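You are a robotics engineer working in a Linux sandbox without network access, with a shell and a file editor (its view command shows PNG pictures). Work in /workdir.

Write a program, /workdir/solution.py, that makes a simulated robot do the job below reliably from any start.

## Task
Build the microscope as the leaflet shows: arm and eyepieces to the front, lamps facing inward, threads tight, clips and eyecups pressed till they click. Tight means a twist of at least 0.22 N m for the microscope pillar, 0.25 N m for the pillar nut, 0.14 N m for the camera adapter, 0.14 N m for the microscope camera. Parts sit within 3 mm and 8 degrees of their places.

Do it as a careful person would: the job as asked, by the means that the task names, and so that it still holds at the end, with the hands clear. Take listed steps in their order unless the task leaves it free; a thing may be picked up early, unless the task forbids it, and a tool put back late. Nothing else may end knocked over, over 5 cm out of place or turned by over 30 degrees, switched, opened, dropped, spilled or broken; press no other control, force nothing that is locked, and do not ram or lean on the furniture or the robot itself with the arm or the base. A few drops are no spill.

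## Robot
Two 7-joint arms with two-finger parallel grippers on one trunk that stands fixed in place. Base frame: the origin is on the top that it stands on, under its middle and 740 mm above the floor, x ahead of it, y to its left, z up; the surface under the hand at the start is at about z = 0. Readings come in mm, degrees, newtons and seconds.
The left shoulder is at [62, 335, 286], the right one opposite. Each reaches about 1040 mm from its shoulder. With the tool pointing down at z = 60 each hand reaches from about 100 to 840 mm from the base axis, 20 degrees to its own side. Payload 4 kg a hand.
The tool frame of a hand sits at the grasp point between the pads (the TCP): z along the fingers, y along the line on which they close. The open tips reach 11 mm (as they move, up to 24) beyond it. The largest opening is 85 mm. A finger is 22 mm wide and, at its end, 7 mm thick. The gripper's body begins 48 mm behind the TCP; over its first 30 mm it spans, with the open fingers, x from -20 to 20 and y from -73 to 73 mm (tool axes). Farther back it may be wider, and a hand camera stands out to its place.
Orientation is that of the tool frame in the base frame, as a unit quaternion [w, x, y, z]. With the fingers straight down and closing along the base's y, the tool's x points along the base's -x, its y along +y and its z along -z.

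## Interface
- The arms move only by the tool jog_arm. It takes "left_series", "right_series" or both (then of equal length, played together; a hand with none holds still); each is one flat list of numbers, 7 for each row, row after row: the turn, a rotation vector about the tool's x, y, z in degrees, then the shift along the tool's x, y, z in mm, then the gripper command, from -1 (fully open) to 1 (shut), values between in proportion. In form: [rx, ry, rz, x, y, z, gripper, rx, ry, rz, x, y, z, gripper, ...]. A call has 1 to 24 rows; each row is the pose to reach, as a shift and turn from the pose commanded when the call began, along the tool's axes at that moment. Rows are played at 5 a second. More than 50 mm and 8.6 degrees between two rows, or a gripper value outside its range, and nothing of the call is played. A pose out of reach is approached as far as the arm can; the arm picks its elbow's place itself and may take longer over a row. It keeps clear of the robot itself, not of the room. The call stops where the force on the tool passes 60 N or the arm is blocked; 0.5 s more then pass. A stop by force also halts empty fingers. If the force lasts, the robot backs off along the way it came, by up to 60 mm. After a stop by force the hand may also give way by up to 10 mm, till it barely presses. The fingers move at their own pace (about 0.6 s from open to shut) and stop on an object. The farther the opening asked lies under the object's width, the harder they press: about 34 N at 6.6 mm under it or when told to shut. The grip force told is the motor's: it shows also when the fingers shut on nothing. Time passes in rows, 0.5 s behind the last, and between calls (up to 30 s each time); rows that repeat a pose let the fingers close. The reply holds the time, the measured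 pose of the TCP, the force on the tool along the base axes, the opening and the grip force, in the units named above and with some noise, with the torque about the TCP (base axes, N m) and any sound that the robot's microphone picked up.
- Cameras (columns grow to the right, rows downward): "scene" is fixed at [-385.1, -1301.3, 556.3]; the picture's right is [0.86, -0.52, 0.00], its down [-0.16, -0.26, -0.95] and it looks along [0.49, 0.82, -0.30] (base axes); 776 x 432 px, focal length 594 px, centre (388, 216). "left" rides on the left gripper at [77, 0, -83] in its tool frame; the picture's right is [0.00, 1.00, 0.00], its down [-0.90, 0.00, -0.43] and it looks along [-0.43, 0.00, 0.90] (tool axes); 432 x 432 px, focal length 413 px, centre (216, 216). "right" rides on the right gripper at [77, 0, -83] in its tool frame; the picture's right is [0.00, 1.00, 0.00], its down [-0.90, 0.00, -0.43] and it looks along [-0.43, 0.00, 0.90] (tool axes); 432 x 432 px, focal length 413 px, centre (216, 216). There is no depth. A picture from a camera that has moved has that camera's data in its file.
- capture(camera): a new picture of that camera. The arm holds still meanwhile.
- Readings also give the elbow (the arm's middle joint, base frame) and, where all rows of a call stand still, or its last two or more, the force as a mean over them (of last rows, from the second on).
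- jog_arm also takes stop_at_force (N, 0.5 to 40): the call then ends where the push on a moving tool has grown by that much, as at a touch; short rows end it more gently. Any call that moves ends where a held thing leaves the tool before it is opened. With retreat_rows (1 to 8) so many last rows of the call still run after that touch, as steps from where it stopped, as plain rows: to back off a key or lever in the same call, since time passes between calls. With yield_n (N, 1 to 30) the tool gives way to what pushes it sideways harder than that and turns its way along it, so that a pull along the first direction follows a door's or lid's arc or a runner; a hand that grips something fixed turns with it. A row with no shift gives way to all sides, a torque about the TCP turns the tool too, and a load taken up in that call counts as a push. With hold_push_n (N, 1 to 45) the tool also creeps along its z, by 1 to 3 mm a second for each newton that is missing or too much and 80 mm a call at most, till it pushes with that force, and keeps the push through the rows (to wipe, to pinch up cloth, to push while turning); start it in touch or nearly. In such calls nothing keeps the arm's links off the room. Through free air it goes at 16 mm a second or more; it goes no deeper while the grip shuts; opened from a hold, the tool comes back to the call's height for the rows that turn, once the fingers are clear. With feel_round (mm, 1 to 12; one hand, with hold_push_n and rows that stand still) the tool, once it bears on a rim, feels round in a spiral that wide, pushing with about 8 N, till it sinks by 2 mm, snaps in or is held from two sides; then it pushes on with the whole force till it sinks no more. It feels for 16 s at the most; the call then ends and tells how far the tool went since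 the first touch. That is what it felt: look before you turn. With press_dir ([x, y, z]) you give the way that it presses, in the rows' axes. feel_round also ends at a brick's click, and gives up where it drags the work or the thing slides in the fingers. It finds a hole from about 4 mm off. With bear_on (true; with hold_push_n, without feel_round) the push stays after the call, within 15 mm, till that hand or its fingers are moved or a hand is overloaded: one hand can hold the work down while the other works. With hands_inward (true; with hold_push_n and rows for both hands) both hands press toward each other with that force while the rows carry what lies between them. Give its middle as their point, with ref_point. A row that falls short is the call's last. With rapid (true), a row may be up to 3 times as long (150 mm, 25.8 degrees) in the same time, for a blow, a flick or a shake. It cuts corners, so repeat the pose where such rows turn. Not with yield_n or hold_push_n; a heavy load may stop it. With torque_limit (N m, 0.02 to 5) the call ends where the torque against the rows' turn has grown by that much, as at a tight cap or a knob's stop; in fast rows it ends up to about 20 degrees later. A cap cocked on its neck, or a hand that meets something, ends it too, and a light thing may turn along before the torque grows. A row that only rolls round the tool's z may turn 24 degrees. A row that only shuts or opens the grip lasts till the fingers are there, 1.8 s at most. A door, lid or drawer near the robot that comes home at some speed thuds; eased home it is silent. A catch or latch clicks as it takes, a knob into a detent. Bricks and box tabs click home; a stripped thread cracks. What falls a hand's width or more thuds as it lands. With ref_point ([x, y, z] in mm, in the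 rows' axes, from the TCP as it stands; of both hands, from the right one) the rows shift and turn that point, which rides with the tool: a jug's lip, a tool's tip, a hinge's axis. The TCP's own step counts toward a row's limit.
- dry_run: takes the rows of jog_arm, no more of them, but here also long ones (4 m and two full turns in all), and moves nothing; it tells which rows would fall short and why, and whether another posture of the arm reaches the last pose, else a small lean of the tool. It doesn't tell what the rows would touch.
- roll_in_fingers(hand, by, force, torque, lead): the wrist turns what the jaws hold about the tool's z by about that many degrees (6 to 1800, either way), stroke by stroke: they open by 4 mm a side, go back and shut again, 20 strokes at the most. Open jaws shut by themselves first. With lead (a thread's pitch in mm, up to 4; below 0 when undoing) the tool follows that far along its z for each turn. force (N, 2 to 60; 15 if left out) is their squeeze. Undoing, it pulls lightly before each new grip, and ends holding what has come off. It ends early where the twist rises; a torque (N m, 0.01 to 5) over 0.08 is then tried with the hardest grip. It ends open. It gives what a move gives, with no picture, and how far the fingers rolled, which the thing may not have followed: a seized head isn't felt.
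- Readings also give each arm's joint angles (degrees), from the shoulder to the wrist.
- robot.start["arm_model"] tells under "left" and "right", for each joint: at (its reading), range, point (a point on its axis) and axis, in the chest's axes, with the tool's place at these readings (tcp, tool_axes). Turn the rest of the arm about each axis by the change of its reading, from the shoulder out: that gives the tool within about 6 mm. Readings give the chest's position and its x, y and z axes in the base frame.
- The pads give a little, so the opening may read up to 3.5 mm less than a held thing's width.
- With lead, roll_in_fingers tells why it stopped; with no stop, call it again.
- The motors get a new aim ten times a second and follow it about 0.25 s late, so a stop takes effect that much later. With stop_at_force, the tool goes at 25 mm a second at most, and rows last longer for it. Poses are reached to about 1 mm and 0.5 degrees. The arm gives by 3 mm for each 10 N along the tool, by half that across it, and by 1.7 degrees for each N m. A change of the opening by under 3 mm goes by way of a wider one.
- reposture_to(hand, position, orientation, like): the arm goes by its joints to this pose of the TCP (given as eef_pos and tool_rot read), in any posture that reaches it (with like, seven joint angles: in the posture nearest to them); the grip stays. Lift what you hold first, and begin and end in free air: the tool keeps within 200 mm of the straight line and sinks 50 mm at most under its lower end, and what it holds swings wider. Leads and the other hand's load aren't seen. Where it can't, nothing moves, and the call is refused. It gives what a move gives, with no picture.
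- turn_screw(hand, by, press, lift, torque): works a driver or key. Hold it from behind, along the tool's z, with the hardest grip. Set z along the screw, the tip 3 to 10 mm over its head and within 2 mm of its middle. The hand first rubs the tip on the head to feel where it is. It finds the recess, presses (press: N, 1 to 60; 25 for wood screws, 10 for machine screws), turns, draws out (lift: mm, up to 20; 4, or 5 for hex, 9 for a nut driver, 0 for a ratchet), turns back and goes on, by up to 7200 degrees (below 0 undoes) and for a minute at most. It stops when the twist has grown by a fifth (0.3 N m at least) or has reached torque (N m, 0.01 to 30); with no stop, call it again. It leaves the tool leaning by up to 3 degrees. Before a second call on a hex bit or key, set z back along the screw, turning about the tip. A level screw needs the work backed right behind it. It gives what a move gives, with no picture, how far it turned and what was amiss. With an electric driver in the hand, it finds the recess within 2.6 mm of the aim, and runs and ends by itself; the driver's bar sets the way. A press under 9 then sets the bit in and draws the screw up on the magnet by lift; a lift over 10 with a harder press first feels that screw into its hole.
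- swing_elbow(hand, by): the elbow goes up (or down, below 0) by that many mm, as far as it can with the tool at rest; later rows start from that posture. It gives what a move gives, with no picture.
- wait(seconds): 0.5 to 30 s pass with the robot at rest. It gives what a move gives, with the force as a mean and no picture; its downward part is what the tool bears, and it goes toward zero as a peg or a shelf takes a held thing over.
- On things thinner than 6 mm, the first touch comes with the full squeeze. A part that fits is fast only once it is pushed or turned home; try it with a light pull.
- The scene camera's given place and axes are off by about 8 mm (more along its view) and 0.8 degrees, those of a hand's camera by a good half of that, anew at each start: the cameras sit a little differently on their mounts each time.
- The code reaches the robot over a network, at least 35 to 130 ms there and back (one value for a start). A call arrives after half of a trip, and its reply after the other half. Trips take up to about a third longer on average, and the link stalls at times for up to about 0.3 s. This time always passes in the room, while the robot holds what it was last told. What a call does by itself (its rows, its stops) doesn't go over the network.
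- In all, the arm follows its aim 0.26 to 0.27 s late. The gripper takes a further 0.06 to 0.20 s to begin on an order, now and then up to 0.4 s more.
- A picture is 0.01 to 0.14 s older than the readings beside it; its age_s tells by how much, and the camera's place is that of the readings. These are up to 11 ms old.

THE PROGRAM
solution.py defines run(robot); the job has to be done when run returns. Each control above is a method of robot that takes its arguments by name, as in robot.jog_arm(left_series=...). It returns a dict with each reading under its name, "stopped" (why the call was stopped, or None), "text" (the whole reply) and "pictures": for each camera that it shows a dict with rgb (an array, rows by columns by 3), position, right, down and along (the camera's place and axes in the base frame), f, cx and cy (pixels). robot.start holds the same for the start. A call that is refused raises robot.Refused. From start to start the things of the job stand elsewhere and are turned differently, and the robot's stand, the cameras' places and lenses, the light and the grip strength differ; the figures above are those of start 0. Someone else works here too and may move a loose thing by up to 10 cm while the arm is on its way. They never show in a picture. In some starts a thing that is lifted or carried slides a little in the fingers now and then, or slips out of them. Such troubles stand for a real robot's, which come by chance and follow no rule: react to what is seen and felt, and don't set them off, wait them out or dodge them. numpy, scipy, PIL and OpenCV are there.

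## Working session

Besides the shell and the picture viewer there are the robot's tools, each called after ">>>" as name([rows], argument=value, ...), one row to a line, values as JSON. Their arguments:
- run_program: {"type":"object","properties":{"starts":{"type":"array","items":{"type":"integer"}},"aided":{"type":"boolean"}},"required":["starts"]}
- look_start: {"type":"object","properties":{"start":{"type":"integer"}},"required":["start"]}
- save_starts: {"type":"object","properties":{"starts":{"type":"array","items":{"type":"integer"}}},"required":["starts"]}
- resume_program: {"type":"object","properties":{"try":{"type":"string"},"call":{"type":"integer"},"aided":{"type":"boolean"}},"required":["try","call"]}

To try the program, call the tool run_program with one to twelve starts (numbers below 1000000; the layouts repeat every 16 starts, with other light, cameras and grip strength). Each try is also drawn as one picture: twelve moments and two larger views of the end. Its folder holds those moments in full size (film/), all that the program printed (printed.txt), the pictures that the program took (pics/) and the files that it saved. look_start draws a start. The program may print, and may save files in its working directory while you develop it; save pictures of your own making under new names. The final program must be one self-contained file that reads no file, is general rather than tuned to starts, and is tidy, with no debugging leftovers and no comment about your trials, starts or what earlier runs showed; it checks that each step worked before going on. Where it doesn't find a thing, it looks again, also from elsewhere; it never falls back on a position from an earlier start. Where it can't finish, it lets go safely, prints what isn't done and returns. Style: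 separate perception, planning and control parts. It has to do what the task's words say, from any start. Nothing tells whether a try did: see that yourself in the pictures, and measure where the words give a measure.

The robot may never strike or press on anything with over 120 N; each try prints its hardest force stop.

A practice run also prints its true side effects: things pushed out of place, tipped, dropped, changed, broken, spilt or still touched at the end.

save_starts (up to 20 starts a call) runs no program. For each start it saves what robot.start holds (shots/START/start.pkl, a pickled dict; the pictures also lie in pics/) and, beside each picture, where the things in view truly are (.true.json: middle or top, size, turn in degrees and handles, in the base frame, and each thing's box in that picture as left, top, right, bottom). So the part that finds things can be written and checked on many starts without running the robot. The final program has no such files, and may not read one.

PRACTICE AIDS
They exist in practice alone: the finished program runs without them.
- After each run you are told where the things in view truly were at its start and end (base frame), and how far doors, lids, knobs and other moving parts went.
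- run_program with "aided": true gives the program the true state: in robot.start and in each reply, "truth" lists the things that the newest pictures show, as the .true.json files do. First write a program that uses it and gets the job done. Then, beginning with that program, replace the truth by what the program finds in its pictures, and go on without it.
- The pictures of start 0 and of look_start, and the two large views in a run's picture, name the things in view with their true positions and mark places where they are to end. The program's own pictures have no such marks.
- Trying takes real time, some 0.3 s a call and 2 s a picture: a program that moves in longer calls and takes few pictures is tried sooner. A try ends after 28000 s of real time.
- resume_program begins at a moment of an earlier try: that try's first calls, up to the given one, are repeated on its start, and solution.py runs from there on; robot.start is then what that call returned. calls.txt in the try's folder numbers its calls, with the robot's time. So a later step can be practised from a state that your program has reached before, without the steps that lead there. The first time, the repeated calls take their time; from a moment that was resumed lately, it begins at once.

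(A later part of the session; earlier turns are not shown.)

```bash
cd /workdir && grep -h "untwist\|detour\|no passage\|short \|not reached" runs/036_start*/log.txt | cut -c1-260; for s in 74 75 76 79 80 81 82 83; do echo == $s; grep "tighten\|skew [vf]\|strength" runs/036_start$s/log.txt | cut -c1-120; done
```

```text
 118    133 untwist right [ 49.7 115.9 358.1] 0.00 [ 24.3   8.  -74.2 100.   12.6  53.1 -10.7]
2047   2900 untwist right [ 433.1 -385.5  458.3] 336.40 [-38.5 -14.8 -40.1 100.6  19.6  62.1 -49.5]
2292   3236 untwist right [ 36.8 101.5 409.6] 290.00 [  -8.9   -6.5 -102.1   91.2    6.2   64.7  -29.9]
2541   3628 untwist right [ 438.7 -384.6  454.9] 336.40 [-39.  -13.9 -41.9 100.9  21.3  61.4 -52. ]
2562   3654 untwist right [ 49.5 119.  408.3] 290.00 [ 21.8   7.  -76.3  91.4  10.   61.9  -8.4]
 109    133 untwist right [ 50.7 112.9 361.8] 0.00 [ 20.5   6.7 -76.5 100.3  10.7  52.8  -8.9]
 114    141 untwist right [ 51.2 115.5 362. ] 0.00 [ 22.3   7.8 -75.5  99.6  11.7  53.4  -9.6]
 402    592 detour right 1 False
 115    128 untwist right [ 49.6 117.4 360.7] 0.00 [ 24.2   8.1 -74.3  99.6  12.4  53.2 -10.6]
 115    136 untwist right [ 49.3 115.9 361.9] 0.00 [ 24.1   7.2 -73.5  99.7  11.1  53.3  -9. ]
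 342    468 untwist left [327.7 518.7 410.2] 290.00 [37.   0.3 74.5 87.5 -0.5 92.2  2.3]
 812   1146 untwist right [ 51.8 115.7 410.2] 290.00 [ 26.2   3.2 -67.2  91.9   4.2  61.3  -2.9]
1043   1469 untwist right [ 37.  102.4 410.3] 290.00 [ -7.   -8.3 -97.5  91.    2.8  64.7 -26.6]
 113    138 untwist right [ 52.2 116.2 361.8] 0.00 [ 31.    5.1 -64.1  99.6   7.6  53.1  -6.3]
1912   2983 untwist right [ 49.9 116.3 455.5] 336.40 [ 30.1   3.  -63.6  83.5   3.6  69.6  -2.5]
2436   3826 untwist right [ 50.9 115.2 455.9] 336.40 [ 29.8   2.9 -63.7  83.5   3.6  69.8  -2.2]
 115    132 untwist right [ 49.3 115.8 362.4] 0.00 [ 21.9   7.3 -75.8 100.   11.4  52.8  -9.5]
1522   2272 untwist right [222.7 -82.2 456.4] 336.40 [ 34.2 -15.4 -49.6 102.6  33.2  81.5  -9.7]
 111    127 untwist right [ 49.7 115.5 361.5] 0.00 [ 22.5   7.5 -75.1  99.8  11.1  53.1  -9.1]
 113    131 untwist right [ 49.5 116.2 361.1] 0.00 [ 22.5   8.3 -76.5  99.8  13.4  53.3 -11.4]
 116    133 untwist right [ 51.6 116.  360.5] 0.00 [ 23.3   8.1 -74.7  99.6  12.2  53.5 -10.3]
 160    236 detour right 1 False
 164    236 detour right 1 False
1964   2907 untwist right [ 51.1 116.  362.1] 140.00 [ 26.3   5.9 -69.8  99.7   9.1  53.   -7.3]
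2239   3330 untwist right [ 38.2 101.4 362.3] 150.00 [ 41.    7.9 -69.8  98.8  28.3  62.  -53.3]
2505   3742 untwist right [ 435.2 -386.8  455.5] 336.40 [-41.4 -15.  -42.2 100.8  19.1  61.3 -48.8]
2525   3766 untwist right [ 51.4 115.8 362.1] 140.00 [ 21.    7.8 -77.  100.   12.2  53.  -10.2]
== 74
   8     22 strength [21.0, 20.1]
 267    355 skew first clip -0.20
 670    916   tighten 0.25 True 9.23 [-0.01  0.02 -0.05] [1.  0.7 0.4] [ -0.35  -0.01 188.32] stopped in row 9 (right ha
 673    924   tighten 0.33 False 17.37 [-0.05 -0.01  0.25] [-0.4 -1.   0.2] [  0.24   0.02 188.62] None
 970   1402   tighten 0.29 True 13.63 [ 0.    0.02 -0.11] [-1.1  0.1 -0.7] [ 0.04 -0.08 26.  ] stopped in row 13 (right 
 973   1410   tighten 0.33 False 11.61 [-0.02 -0.02  0.25] [-0.2  1.1  0.3] [-0.05 -0.05 25.5 ] None
 981   1419 skew focus arm 5.64
1013   1458 skew focus arm -0.15
1144   1616 skew viewing head 3.06
1311   1866   tighten 0.19 True 11.60 [-0.04  0.08 -0.02] [-2.   0.1  1.5] [ 1.16  0.02 44.87] stopped in row 12 (right 
1319   1875 skew viewing head -6.64
1350   1908 skew viewing head 2.29
1421   2057   tighten 0.19 True 9.80 [ 0.   -0.02  0.05] [ 0.  -0.1  1.1] [ 2.19  0.05 17.9 ] stopped in row 10 (right h
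1429   2066 skew viewing head 0.81
== 75
   8     25 strength [21.1, 20.6]
 357    510 skew first clip -0.99
 648    951   tighten 0.25 True 8.30 [-0.02  0.   -0.25] [0.6 0.1 0.1] [ -0.15  -0.41 188.9 ] stopped in row 9 (left han
 651    960   tighten 0.33 True 15.96 [-0.04  0.01 -0.12] [ 0.5 -0.1  0.2] [ -0.16  -0.26 188.6 ] stopped in row 15 (lef
 929   1443   tighten 0.29 True 18.78 [ 0.   -0.04 -0.12] [-0.9  0.4  0.4] [-0.55 -0.08 26.1 ] stopped in row 17 (left h
 933   1450   tighten 0.33 True 2.18 [-0.01 -0.01 -0.06] [ 0.1 -0.3  0.2] [-0.27 -0.12 25.9 ] stopped in row 3 (left han
 941   1459 skew focus arm 0.53
1059   1618 skew viewing head 3.25
1189   1839   tighten 0.19 True 10.07 [-0.05  0.    0.03] [-0.2 -1.1  1.3] [ 0.36  1.54 44.76] stopped in row 10 (right 
1197   1848 skew viewing head 0.30
1228   1891 skew viewing head 3.11
1293   2034   tighten 0.19 True 7.97 [-0.03  0.02  0.01] [-0.2  0.   0.1] [ 0.01 -1.42 31.97] stopped in row 8 (left han
1301   2043 skew viewing head 2.09
1332   2084 skew viewing head 0.19
1643   2491 skew focus arm -1.39
1643   2491 skew viewing head 1.41
== 76
   8     24 strength [29.5, 28.2]
 269    386 skew first clip -0.16
 890   1481   tighten 0.25 True 7.70 [-0.05  0.01 -0.23] [-0.1 -0.7  0. ] [ -0.32  -0.16 189.11] stopped in row 9 (left 
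 893   1489   tighten 0.33 False 17.88 [-0.02 -0.01  0.21] [-0.6 -2.4  1.1] [ -0.31  -0.2  188.91] None
1195   1993   tighten 0.29 True 12.54 [ 0.02 -0.02 -0.11] [-0.5  0.9  0.1] [-0.46 -0.48 25.7 ] stopped in row 12 (left h
1198   2000   tighten 0.33 True 2.76 [-0.01 -0.02 -0.05] [ 0.4  0.  -0.6] [-0.17  0.17 25.6 ] stopped in row 4 (left han
1206   2009 skew focus arm 4.14
1240   2057 skew focus arm -0.27
1355   2206 skew viewing head 2.60
1516   2456   tighten 0.19 True 14.29 [-0.05  0.06  0.03] [0.5 0.3 1. ] [-0.1  -0.99 46.75] stopped in row 14 (left hand
1524   2465 skew viewing head 2.16
1589   2618   tighten 0.19 True 10.32 [ 0.02 -0.04  0.03] [0.5 0.7 1.4] [-0.39  1.57 40.87] stopped in row 10 (right han
1597   2627 skew viewing head -0.99
1929   3068 skew focus arm -1.35
1929   3068 skew viewing head -2.56
1973   3135 skew viewing head 0.30
== 79
   8     24 strength [20.8, 19.1]
 272    381 skew first clip -0.31
 511    746   tighten 0.25 True 6.57 [0.02 0.05 0.1 ] [-0.7  0.1  0.1] [  0.27  -0.12 188.11] stopped in row 7 (left han
 514    755   tighten 0.33 True 14.25 [-0.02 -0.02 -0.16] [ 1.6 -0.7  0.8] [  0.1   -0.12 189.51] stopped in row 14 (lef
 828   1292   tighten 0.29 True 14.85 [ 0.01 -0.03 -0.08] [-0.2  0.3 -0.1] [-0.03  0.18 26.2 ] stopped in row 14 (right 
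 831   1298   tighten 0.33 True 1.95 [-0.05 -0.04  0.  ] [0.1 0.4 0. ] [ 0.1   0.05 25.2 ] stopped in row 3 (right hand)
 839   1308 skew focus arm 0.53
 953   1464 skew viewing head 3.68
1082   1689   tighten 0.19 True 10.09 [ 0.02  0.03 -0.01] [0.1 0.9 1.3] [ 0.75  0.53 44.96] stopped in row 10 (right han
1090   1698 skew viewing head 1.14
1212   1930   tighten 0.19 True 8.83 [ 0.01 -0.02  0.02] [-0.8 -0.4  0.4] [-0.15 -1.4  30.37] stopped in row 9 (left han
1220   1940 skew viewing head -0.97
== 80
   8     25 strength [24.4, 24.3]
 268    350 skew first clip -0.36
 601    870   tighten 0.25 True 16.56 [ 0.01  0.   -0.08] [0.3 0.5 0.8] [  0.47   0.26 188.91] stopped in row 15 (right 
 604    879   tighten 0.33 False 17.84 [-0.02  0.    0.16] [0.9 0.4 0.1] [  0.14   0.08 188.91] None
 860   1309   tighten 0.29 True 13.68 [ 0.01  0.01 -0.05] [-0.6 -0.1 -0.3] [-0.44 -0.23 25.  ] stopped in row 13 (left h
 864   1315   tighten 0.33 True 2.07 [-0.03  0.01  0.01] [-0.2 -0.6  0.7] [-0.3   0.05 25.3 ] stopped in row 3 (left han
 872   1324 skew focus arm 5.21
 901   1362 skew focus arm 0.34
1017   1510 skew viewing head 3.54
1191   1805   tighten 0.19 True 10.21 [0.02 0.04 0.01] [-0.2  0.2  2. ] [-0.38 -1.07 44.66] stopped in row 10 (left hand
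1199   1813 skew viewing head 0.66
1304   2004   tighten 0.19 True 7.11 [ 0.01 -0.02  0.03] [ 0.7 -0.4  0.1] [ 0.92  0.15 35.97] stopped in row 7 (right ha
1312   2013 skew viewing head -3.66
1342   2045 skew viewing head 0.38
1624   2423 skew focus arm -0.29
1638   2453 skew viewing head -0.91
== 81
   8     24 strength [28.4, 28.0]
 262    340 skew first clip 0.11
 515    713   tighten 0.25 True 7.20 [-0.02 -0.01  0.01] [ 0.4 -0.6  0.2] [ -0.45  -0.13 188.81] stopped in row 7 (right
 518    722   tighten 0.33 False 17.66 [0.   0.03 0.28] [ 0.7  0.4 -1.1] [ -0.25   0.1  188.71] None
 805   1181   tighten 0.29 True 12.37 [ 0.03  0.   -0.01] [-0.8  0.6  1.4] [ 0.18 -0.3  26.2 ] stopped in row 12 (right 
 808   1187   tighten 0.33 True 2.18 [ 0.01 -0.01  0.  ] [0.  0.2 0.4] [ 0.1  -0.25 26.  ] stopped in row 4 (right hand)
 816   1196 skew focus arm 5.81
 849   1238 skew focus arm 0.49
 968   1395 skew viewing head 2.86
1085   1600   tighten 0.19 True 9.30 [-0.05  0.02 -0.01] [-2.  -1.   1.6] [-0.01  0.65 44.67] stopped in row 10 (right h
1093   1609 skew viewing head -6.40
1121   1640 skew viewing head 2.88
1186   1786   tighten 0.19 True 7.93 [-0.03 -0.02  0.05] [-0.5 -0.2  0.7] [ 1.15  0.77 37.37] stopped in row 8 (right ha
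1194   1795 skew viewing head -0.26
1458   2132 skew focus arm -0.05
1458   2132 skew viewing head 1.96
1493   2176 skew viewing head 0.41
== 82
   8     24 strength [29.0, 29.2]
 261    349 skew first clip -0.53
 516    720   tighten 0.25 True 5.63 [-0.01 -0.01 -0.26] [0.3 0.2 0.5] [ -0.03   0.27 188.69] stopped in row 6 (left han
 519    728   tighten 0.33 True 13.08 [-0.03 -0.01 -0.04] [ 0.3 -0.9  0.3] [  0.13  -0.32 189.09] stopped in row 13 (lef
 797   1177   tighten 0.29 True 15.80 [ 0.02 -0.04 -0.1 ] [-0.1 -0.6  0.3] [-0.06 -0.01 26.2 ] stopped in row 15 (right 
 800   1182   tighten 0.33 True 1.86 [ 0.01  0.02 -0.04] [0.5 0.4 0.6] [-0.16 -0.16 25.4 ] stopped in row 3 (right hand)
 808   1191 skew focus arm 0.10
 940   1358 skew viewing head 3.10
1109   1636   tighten 0.19 False 19.07 [-0.21  0.09  0.2 ] [-1.7  0.3 24.3] [ 0.58  2.34 44.65] None
1118   1646 skew viewing head -4.58
1148   1688 skew viewing head 2.67
1213   1837   tighten 0.19 True 10.92 [-0.05 -0.02 -0.02] [ 1.2  0.1 -0.1] [ 0.31  2.15 35.06] stopped in row 12 (right 
1221   1845 skew viewing head 0.03
1532   2218 skew focus arm -2.34
1532   2218 skew viewing head -1.13
== 83
   8     22 strength [17.4, 16.7]
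 269    379 skew first clip 0.09
 542    786   tighten 0.25 True 7.66 [ 0.02  0.   -0.11] [ 0.1 -0.8 -0.8] [  0.12   0.12 188.99] stopped in row 8 (right
 545    794   tighten 0.33 False 17.50 [-0.02  0.01  0.18] [-0.1 -0.4  0.8] [  0.09   0.35 188.69] None
 865   1314   tighten 0.29 True 17.15 [ 0.    0.01 -0.18] [ 0.2 -0.4  0.6] [-0.23 -0.02 25.1 ] stopped in row 16 (right 
 868   1320   tighten 0.33 True 4.04 [-0.01 -0.02 -0.07] [ 0.1 -0.4 -0.1] [-0.17 -0.02 26.4 ] stopped in row 5 (right ha
 876   1329 skew focus arm 2.39
 911   1370 skew focus arm 0.67
1038   1529 skew viewing head 2.26
1300   1936   tighten 0.19 False 18.62 [ 0.18 -0.03  0.26] [-2.1  2.1 25.1] [ 1.23 -0.41 44.35] None
1309   1946 skew viewing head -2.39
1336   1979 skew viewing head 3.18
1400   2122   tighten 0.19 True 8.22 [0.04 0.03 0.03] [-1.3  0.5  0.6] [ 0.1  -1.37 17.56] stopped in row 8 (right hand)
1408   2131 skew viewing head 3.89
1439   2165 skew viewing head 0.52
```

```bash
cd /workdir && wc -l src/* && cat src/30_vision.py
```

```text
    19 src/00_head.py
   215 src/10_geometry.py
   256 src/20_models.py
   326 src/30_vision.py
    92 src/34_calibration.py
   443 src/36_finding.py
   497 src/50_planning.py
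   179 src/60_control.py
   297 src/62_crew.py
   476 src/64_fitter.py
   228 src/70_job.py
  3028 total

# ======================================================================
# Perception
# ======================================================================

@dataclass(eq=False)
class Body:
    """A mesh at a pose."""
    mesh: Mesh
    pose: np.ndarray

    @property
    def middle(self):
        return apply(self.pose, self.mesh.middle)

    @property
    def cloud(self):
        return apply(self.pose, self.mesh.cloud)


class View:
    """A picture, the pose of its camera (x right, y down, z along) and the robot's own parts in sight."""

    def __init__(self, picture, camera, mount_error=np.eye(4), own_parts=()):
        axes = np.c_[picture['right'], picture['down'], picture['along']]
        self.told = make_pose(Rotation.from_matrix(axes).as_matrix(), picture['position'])
        self.pose = self.told @ mount_error
        self.camera, self.rgb = camera, picture['rgb']
        self.focal = picture['f']
        self.centre = np.array([picture['cx'], picture['cy']]) - 0.5
        self.size = np.array(self.rgb.shape[1::-1])
        self.own_parts = list(own_parts)
        self.rendered = (None,)

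    @property
    def eye(self):
        return self.pose[:3, 3]

    def project(self, points):
        """The pixels of some points, and their depths."""
        local = (points - self.eye) @ self.pose[:3, :3]
        depth = local[..., 2]
        return self.centre + self.focal * local[..., :2] / np.maximum(depth, 1)[..., None], depth

    def rays(self, pixels):
        flat = (np.asarray(pixels) - self.centre) / self.focal
        return flat @ self.pose[:3, :2].T + self.pose[:3, 2]

    def on_plane(self, pixels, z=0.0):
        rays = self.rays(pixels)
        return self.eye + rays * (z - self.eye[2]) / np.minimum(rays[..., 2:], -0.05)

    def inside(self, pixels, margin=2):
        return ((pixels > margin) & (pixels < self.size - 1 - margin)).all(-1)

    def hidden(self, points, bodies, slack=1.0):
        """Which points lie behind one of the bodies."""
        pixels, depths = self.project(points)
        result = np.zeros(len(points), bool)
        if not len(points):
            return result
        for body in bodies:
            eye = apply(inverse(body.pose), self.eye)
            mesh = body.mesh
            facing = ((eye - mesh.centres) * mesh.normals).sum(1) > 0
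            corners, corner_depths = self.project(apply(body.pose, mesh.quads[facing]))
            low, high = corners.min(1), corners.max(1)
            near = np.flatnonzero((corner_depths.min(1) > 5) & (low < pixels.max(0)).all(1)
                                  & (high > pixels.min(0)).all(1))
            u, v = pixels[:, :1], pixels[:, 1:]
            point, face = np.nonzero((u > low[near, 0]) & (u < high[near, 0]) & (v > low[near, 1]) & (v < high[near, 1]))
            face = near[face]
            side = np.roll(corners[face], -1, 1) - corners[face]
            offset = pixels[point, None] - corners[face]
            within = (side[..., 0] * offset[..., 1] - side[..., 1] * offset[..., 0] <= 1e-9).all(1)
            local = apply(inverse(body.pose), points[point])
            normals = mesh.normals[facing][face]
            behind = ((mesh.centres[facing][face] - local) * normals).sum(1)
            slant = (unit(eye - local) * normals).sum(1)
            result[point[within & (behind > slack * slant + 0.02)]] = True
        return result

    @property
    @lru_cache(maxsize=6)
    def smooth(self):
        return blur(self.rgb, 0.6)

    def background(self, bodies):
        """For each pixel, how much it looks like the desk or like the body that should show there,
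        and the height of that surface."""
        key = b''.join(body.pose.tobytes() for body in bodies)
        if self.rendered[0] != key:
            image = np.zeros((*self.rgb.shape[:2], 2), np.float32)
            image[..., 0] = WOOD
            faces = [face for body in [*bodies, *self.own_parts] for face in self.faces_of(body)]
            for _, corners, material, height in sorted(faces, key=lambda face: -face[0]):
                cv2.fillConvexPoly(image, corners, (material, height))
            expected = np.take_along_axis(self.likeness, image[..., :1].astype(int), 2)[..., 0]
            heights = cv2.dilate(image[..., 1], np.ones((5, 5))).astype(np.int16)
            self.rendered = key, np.maximum(expected, self.likeness[..., WOOD]), heights
        return self.rendered[1:]

    def faces_of(self, body):
        """The depth, the corners, the material and the height of each face that is turned to the camera."""
        mesh = body.mesh
        facing = ((apply(inverse(body.pose), self.eye) - mesh.centres) * mesh.normals).sum(1) > 0
        quads = apply(body.pose, mesh.quads[facing])
        corners, depths = self.project(quads)
        shown = (depths.min(1) > 5) & (corners.max(1) > 0).all(1) & (corners.min(1) < self.size).all(1)
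        heights = quads[shown, :, 2].max(1) + (1000 if body in self.own_parts else 0)
        return zip(depths[shown].mean(1), np.rint(corners[shown]).astype(np.int32),
                   mesh.materials[facing][shown].tolist(), heights.tolist())

    def hues(self):
        """The brightness, warmth and greenness of each pixel, measured against the desk's wood."""
        red, green, blue = np.log(self.smooth + 8).transpose(2, 0, 1)
        level, warmth, greenness = (red + green + blue) / 3, red - blue, green - (red + blue) / 2
        wooden = (warmth > 0.33) & (warmth < 0.9) & (np.abs(greenness - 0.04) < 0.08)
        weight = wooden + np.float32(1e-4)
        usual = [np.median(plane[wooden]) if wooden.sum() > 500 else default
                 for plane, default in ((warmth, 0.6), (greenness, 0.04))]
        return level - blur(level * weight, 50) / blur(weight, 50), warmth - usual[0], greenness - usual[1]

    @cached_property
    def likeness(self):
        """How much each pixel looks like each material, from 0 to 255."""
        level, warmth, greenness = self.hues()
        glow = warmth + 0.15 * np.minimum(level, 0)
        neutral = band(glow, -9, -0.27, 0.1) * band(warmth, -1.1, 9, 0.12) * band(greenness, -0.16, 0.08, 0.05)
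        planes = {DARK: neutral * band(level, -9, 0.05, 0.2), WHITE: neutral * band(level, -0.15, 9, 0.2),
                  CHROME: neutral * band(level, -0.7, 9, 0.3), GREY: neutral * band(level, -9, 0.35, 0.2),
                  BLUE: band(warmth, -9, -1.3, 0.2), RED: band(greenness, -9, -0.35, 0.1) * band(warmth, 0.3, 9, 0.2),
                  BRASS: band(warmth, -0.15, 9, 0.15) * band(greenness, 0.08, 9, 0.04),
                  WOOD: band(glow, -0.22, 0.6, 0.1) * band(greenness, -0.11, 0.08, 0.04)}
        return np.dstack([(255 * planes[material]).astype(np.uint8) for material in sorted(planes)])


def blur(image, sigma):
    return cv2.GaussianBlur(image.astype(np.float32), (0, 0), sigma)


def band(values, low, high, softness):
    """1 well between the bounds, 0 well outside."""
    return np.clip(0.5 + np.minimum(values - low, high - values) / (2 * softness), 0, 1)


def sample(image, pixels):
    pixels = pixels.astype(np.float32)
    return cv2.remap(image, pixels[..., 0], pixels[..., 1], cv2.INTER_LINEAR, borderMode=cv2.BORDER_REPLICATE)


class Outline:
    """The edges that a body shows in a view, and the edges of the picture across each of them."""

    STEP = 0.5

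    def __init__(self, body, view, others=(), reach=6.0, most=500):
        mesh = body.mesh
        points, directions, lengths, faces, crease = mesh.edge_samples
        eye = apply(inverse(body.pose), view.eye)
        facing = (((eye - mesh.centres) * mesh.normals).sum(1) > 0)[faces]
        rim = facing[:, 0] != facing[:, 1]
        index = np.flatnonzero(rim | (crease & facing.all(1)))
        pixels, depths = view.project(apply(body.pose, points[index]))
        self.total = lengths[index].sum()
        index = index[view.inside(pixels, 4) & (depths > 20)]
        index = index[np.unique(np.linspace(0, len(index) - 1, min(len(index), 2 * most)).astype(int))]
        index = index[~view.hidden(apply(body.pose, points[index]), [body])]
        self.unblocked = ~view.hidden(apply(body.pose, points[index]), list(others) + view.own_parts, 0.3)
        self.index = index = index[self.unblocked]
        self.view = view
        self.points = apply(body.pose, points[index])
        self.pixels, self.depths = view.project(self.points)
        tangent = view.project(apply(body.pose, points[index] + 0.1 * directions[index]))[0] - self.pixels
        size = np.linalg.norm(tangent, axis=1) * 10 * lengths[index]
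        self.tangents = tangent = unit(tangent)
        inner = np.where(facing[index, 0], faces[index, 0], faces[index, 1])
        outer = faces[index].sum(1) - inner
        inward = mesh.centres[inner] - points[index]
        inward = inward - directions[index] * (inward * directions[index]).sum(1, keepdims=True)
        inward = view.project(apply(body.pose, points[index] + 0.1 * unit(inward)))[0] - self.pixels
        normals = tangent[:, ::-1] * [1, -1]
        self.normals = normals * np.where((normals * inward).sum(1) > 0, -1, 1)[:, None]
        self.rim = rim[index]
        self.inner, self.outer = mesh.materials[inner], np.where(self.rim, WOOD, mesh.materials[outer])
        plain = ~self.rim & (self.inner == self.outer)
        mirror = (self.inner == CHROME) & (mesh.normals[inner] @ body.pose[2, :3] < 0.3)
        self.weights = np.minimum(size, 5) * np.where(plain | mirror, 0.35, 1.0)
        self.offsets = np.arange(-np.ceil(reach), np.ceil(reach) + 0.01, self.STEP)
        if len(index):
            self.find_edges(view.smooth)

    def find_edges(self, image):
        """Notes the strength and the exact place of each edge on the lines across the outline."""
        span = np.r_[self.offsets[0] - 2 * self.STEP, self.offsets[0] - self.STEP, self.offsets,
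                     self.offsets[-1] + self.STEP, self.offsets[-1] + 2 * self.STEP]
        line = self.pixels[:, None] + span[:, None] * self.normals[:, None]
        colours = sum(sample(image, line + k * self.tangents[:, None]) for k in (-1.2, 0, 1.2)) / 3
        slope = (colours[:, 2:] - colours[:, :-2]) / (2 * self.STEP)
        steep = np.linalg.norm(slope, axis=2)
        left, middle, right = steep[:, :-2], steep[:, 1:-1], steep[:, 2:]
        peak = (middle >= left) & (middle > right)
        self.places = self.offsets + self.STEP * peak * (left - right) / np.minimum(2 * (left + right - 2 * middle), -1e-6)
        expected = unit(TINTS[self.outer] - TINTS[self.inner])
        expected[(self.inner == CHROME) | (self.outer == CHROME)] = 0
        agreement = (slope[:, 1:-1] * expected[:, None]).sum(2) / (middle + 1e-6)
        self.strengths = peak * middle ** 2 / (middle ** 2 + 100) * np.where(agreement < -0.2, 0.2, 1.0)
        self.strengths *= (0.6 + 0.4 * middle / (middle.max(1, keepdims=True) + 1e-6))

    def jacobian(self, pivot):
        """How far each point moves across its edge for a twist about the pivot."""
        axes = self.view.pose[:3, :3]
        flat = (self.pixels - self.view.centre) / self.view.focal
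        pull = np.c_[self.normals, -(self.normals * flat).sum(1)] @ axes.T * (self.view.focal / self.depths)[:, None]
        return np.c_[pull @ pivot[:3, :3], np.radians(np.cross(self.points - pivot[:3, 3], pull)) @ pivot[:3, :3]]

    def nearest(self, expected, width):
        """The edge that best fits each expected offset, and how well."""
        fitness = self.strengths * np.exp(-0.5 * ((self.places - expected[:, None]) / width) ** 2)
        best = fitness.argmax(1)
        rows = np.arange(len(best))
        return self.places[rows, best], fitness[rows, best]

    def landscape(self, width):
        """How well an edge fits at each offset."""
        result = self.strengths.copy()
        for k in range(1, min(int(2.5 * width / self.STEP) + 1, result.shape[1])):
            fade = np.exp(-0.5 * (k * self.STEP / width) ** 2)
            result[:, k:] = np.maximum(result[:, k:], self.strengths[:, :-k] * fade)
            result[:, :-k] = np.maximum(result[:, :-k], self.strengths[:, k:] * fade)
        return result


@dataclass
class Fit:
    pose: np.ndarray
    support: float      # the share of the outline that lies on edges of the pictures
    length: float       # the length of that outline in pixels


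def fit_pose(body, views, spread, others=(), pivot=None, search=True):
    """Moves a body till its outline lies on the edges in the views.  The spread
    tells how far it may be off along and about the axes of the pivot."""
    pivot = shift(*apply(body.pose, body.mesh.middle * [1, 1, 0])) if pivot is None else pivot
    spread = np.maximum(np.array(spread, float), 1e-3)
    twist = np.zeros(6)
    pose, support, length = body.pose, 0.0, 0.0
    for stage in range(0 if search else 1, 3):
        reach = 4.0
        if stage == 0:
            arm = np.linalg.norm(apply(pose, body.mesh.middle) - pivot[:3, 3]) + body.mesh.radius
            scale = max(view.focal / np.linalg.norm(view.eye - apply(pose, body.mesh.middle)) for view in views)
            reach = np.clip(2.2 * scale * np.hypot(spread[:3].max(), np.radians(spread[3:].max()) * arm), 4, 45)
        outlines = [Outline(Body(body.mesh, pose), view, others, reach) for view in views]
        outlines = [outline for outline in outlines if len(outline.index)]
        if sum(len(outline.index) for outline in outlines) < 12:
            return Fit(body.pose, 0.0, 0.0)
        jacobian = np.vstack([outline.jacobian(pivot) for outline in outlines])
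        weights = np.concatenate([outline.weights for outline in outlines])
        step = search_twist(outlines, jacobian, weights, spread, reach) if stage == 0 else np.zeros(6)
        cuts = np.cumsum([len(outline.index) for outline in outlines])[:-1]
        for width in ((2.0, 1.5, 1.2), (1.5, 1.2, 1.0, 1.0), (1.0, 1.0, 1.0))[stage]:
            found = [outline.nearest(expected, width) for outline, expected in zip(outlines, np.split(jacobian @ step, cuts))]
            places, fitness = np.concatenate(found, axis=1)
            weighted = jacobian * (weights * fitness / 12)[:, None]
            step = np.linalg.solve(weighted.T @ jacobian + np.diag(spread ** -2), weighted.T @ places - twist / spread ** 2)
        twist = twist + step
        pose = pivot @ from_twist(twist) @ inverse(pivot) @ body.pose
        length = weights.sum()
        support = (weights * fitness).sum() / length
    return Fit(pose, support, length)


def search_twist(outlines, jacobian, weights, spread, reach):
    """Tries many twists, first widely and then round the best ones."""
    random = np.random.default_rng(0)
    keep = np.unique(np.linspace(0, len(weights) - 1, 300).astype(int))
    best = np.zeros((1, 6))
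    for share, width, count in ((1.1, max(reach / 10, 1.2), 2500), (0.25, max(reach / 20, 1.0), 60), (0.08, 1.0, 40)):
        landscape = np.vstack([outline.landscape(width) for outline in outlines])[keep]
        landscape = np.pad(landscape, ((0, 0), (1, 1)))
        tried = np.vstack([best, (best[:, None] + random.normal(size=(len(best), count, 6)) * spread * share).reshape(-1, 6)])
        cells = np.rint(tried @ jacobian[keep].T / Outline.STEP).astype(int) + landscape.shape[1] // 2
        scores = landscape[np.arange(len(keep)), np.clip(cells, 0, landscape.shape[1] - 1)] @ weights[keep]
        scores = scores / weights[keep].sum() - 0.005 * ((tried / spread) ** 2).sum(1)
        best = tried[np.argsort(-scores)[:20]]
    return best[0]


class Imprint:
    """The edges of a gripped part as the hand's camera shows them, to tell later whether it has moved."""

    def __init__(self, body, view, tool, contact, others):
        fit = fit_pose(body, [view], [0.7, 0.4, 0.7, 0.4, 0.8, 0.4], others, self.pivot(body, tool, contact), search=False)
        self.mesh, self.contact, self.support = body.mesh, contact, fit.support
        self.load, self.down = inverse(tool) @ fit.pose, -tool[2, :3]
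        self.outline = outline = Outline(Body(body.mesh, fit.pose), view, others, 5)
        self.points = apply(inverse(tool), outline.points)
        if len(self.points):
            self.places, self.fitness = outline.nearest(np.zeros(len(self.points)), 1.5)
            self.weights = outline.weights * self.fitness * np.linalg.norm(outline.jacobian(tool)[:, [0, 2]], axis=1)

    @staticmethod
    def pivot(body, tool, contact):
        return make_pose(tool[:3, :3], apply(body.pose, contact))

    def share(self, view, tool, others):
        """The share of the edges that a later view shows in the same places."""
        if not len(self.points):
            return 1.0
        self.outline.find_edges(view.smooth)
        kept = np.minimum(self.outline.nearest(self.places, 0.8)[1] / np.maximum(self.fitness, 0.01), 1)
        weights = self.weights * ~view.hidden(apply(tool, self.points), others)
        return (weights @ kept + 5) / (weights.sum() + 5)

    def after_slide(self, view, tool, others):
        """The imprint of the part after it may have sunk between the pads and swung about the line between them."""
        body, options = Body(self.mesh, tool @ self.load), []
        pivot = self.pivot(body, tool, self.contact)
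        downs = [self.down, *[-tool[2, :3]] * int(angle_between(self.down, -tool[2, :3]) > 20)]
        for down, sink, swing in itertools.product(downs, (0, 4, 8, 12), range(-60, 61, 10)):
            slide = shift(*sink * unit(down * [1, 0, 1])) @ turn('y', swing)
            start = Body(self.mesh, pivot @ slide @ inverse(pivot) @ body.pose)
            fit = fit_pose(start, [view], [1.5, 0.3, 1.5, 0.3, 4, 0.5], others, pivot)
            options.append((fit.support * min(fit.length / 100, 1) - abs(swing) / 600 - sink / 400, fit.pose))
        return Imprint(Body(self.mesh, max(options, key=lambda option: option[0])[1]), view, tool, self.contact, others)
```

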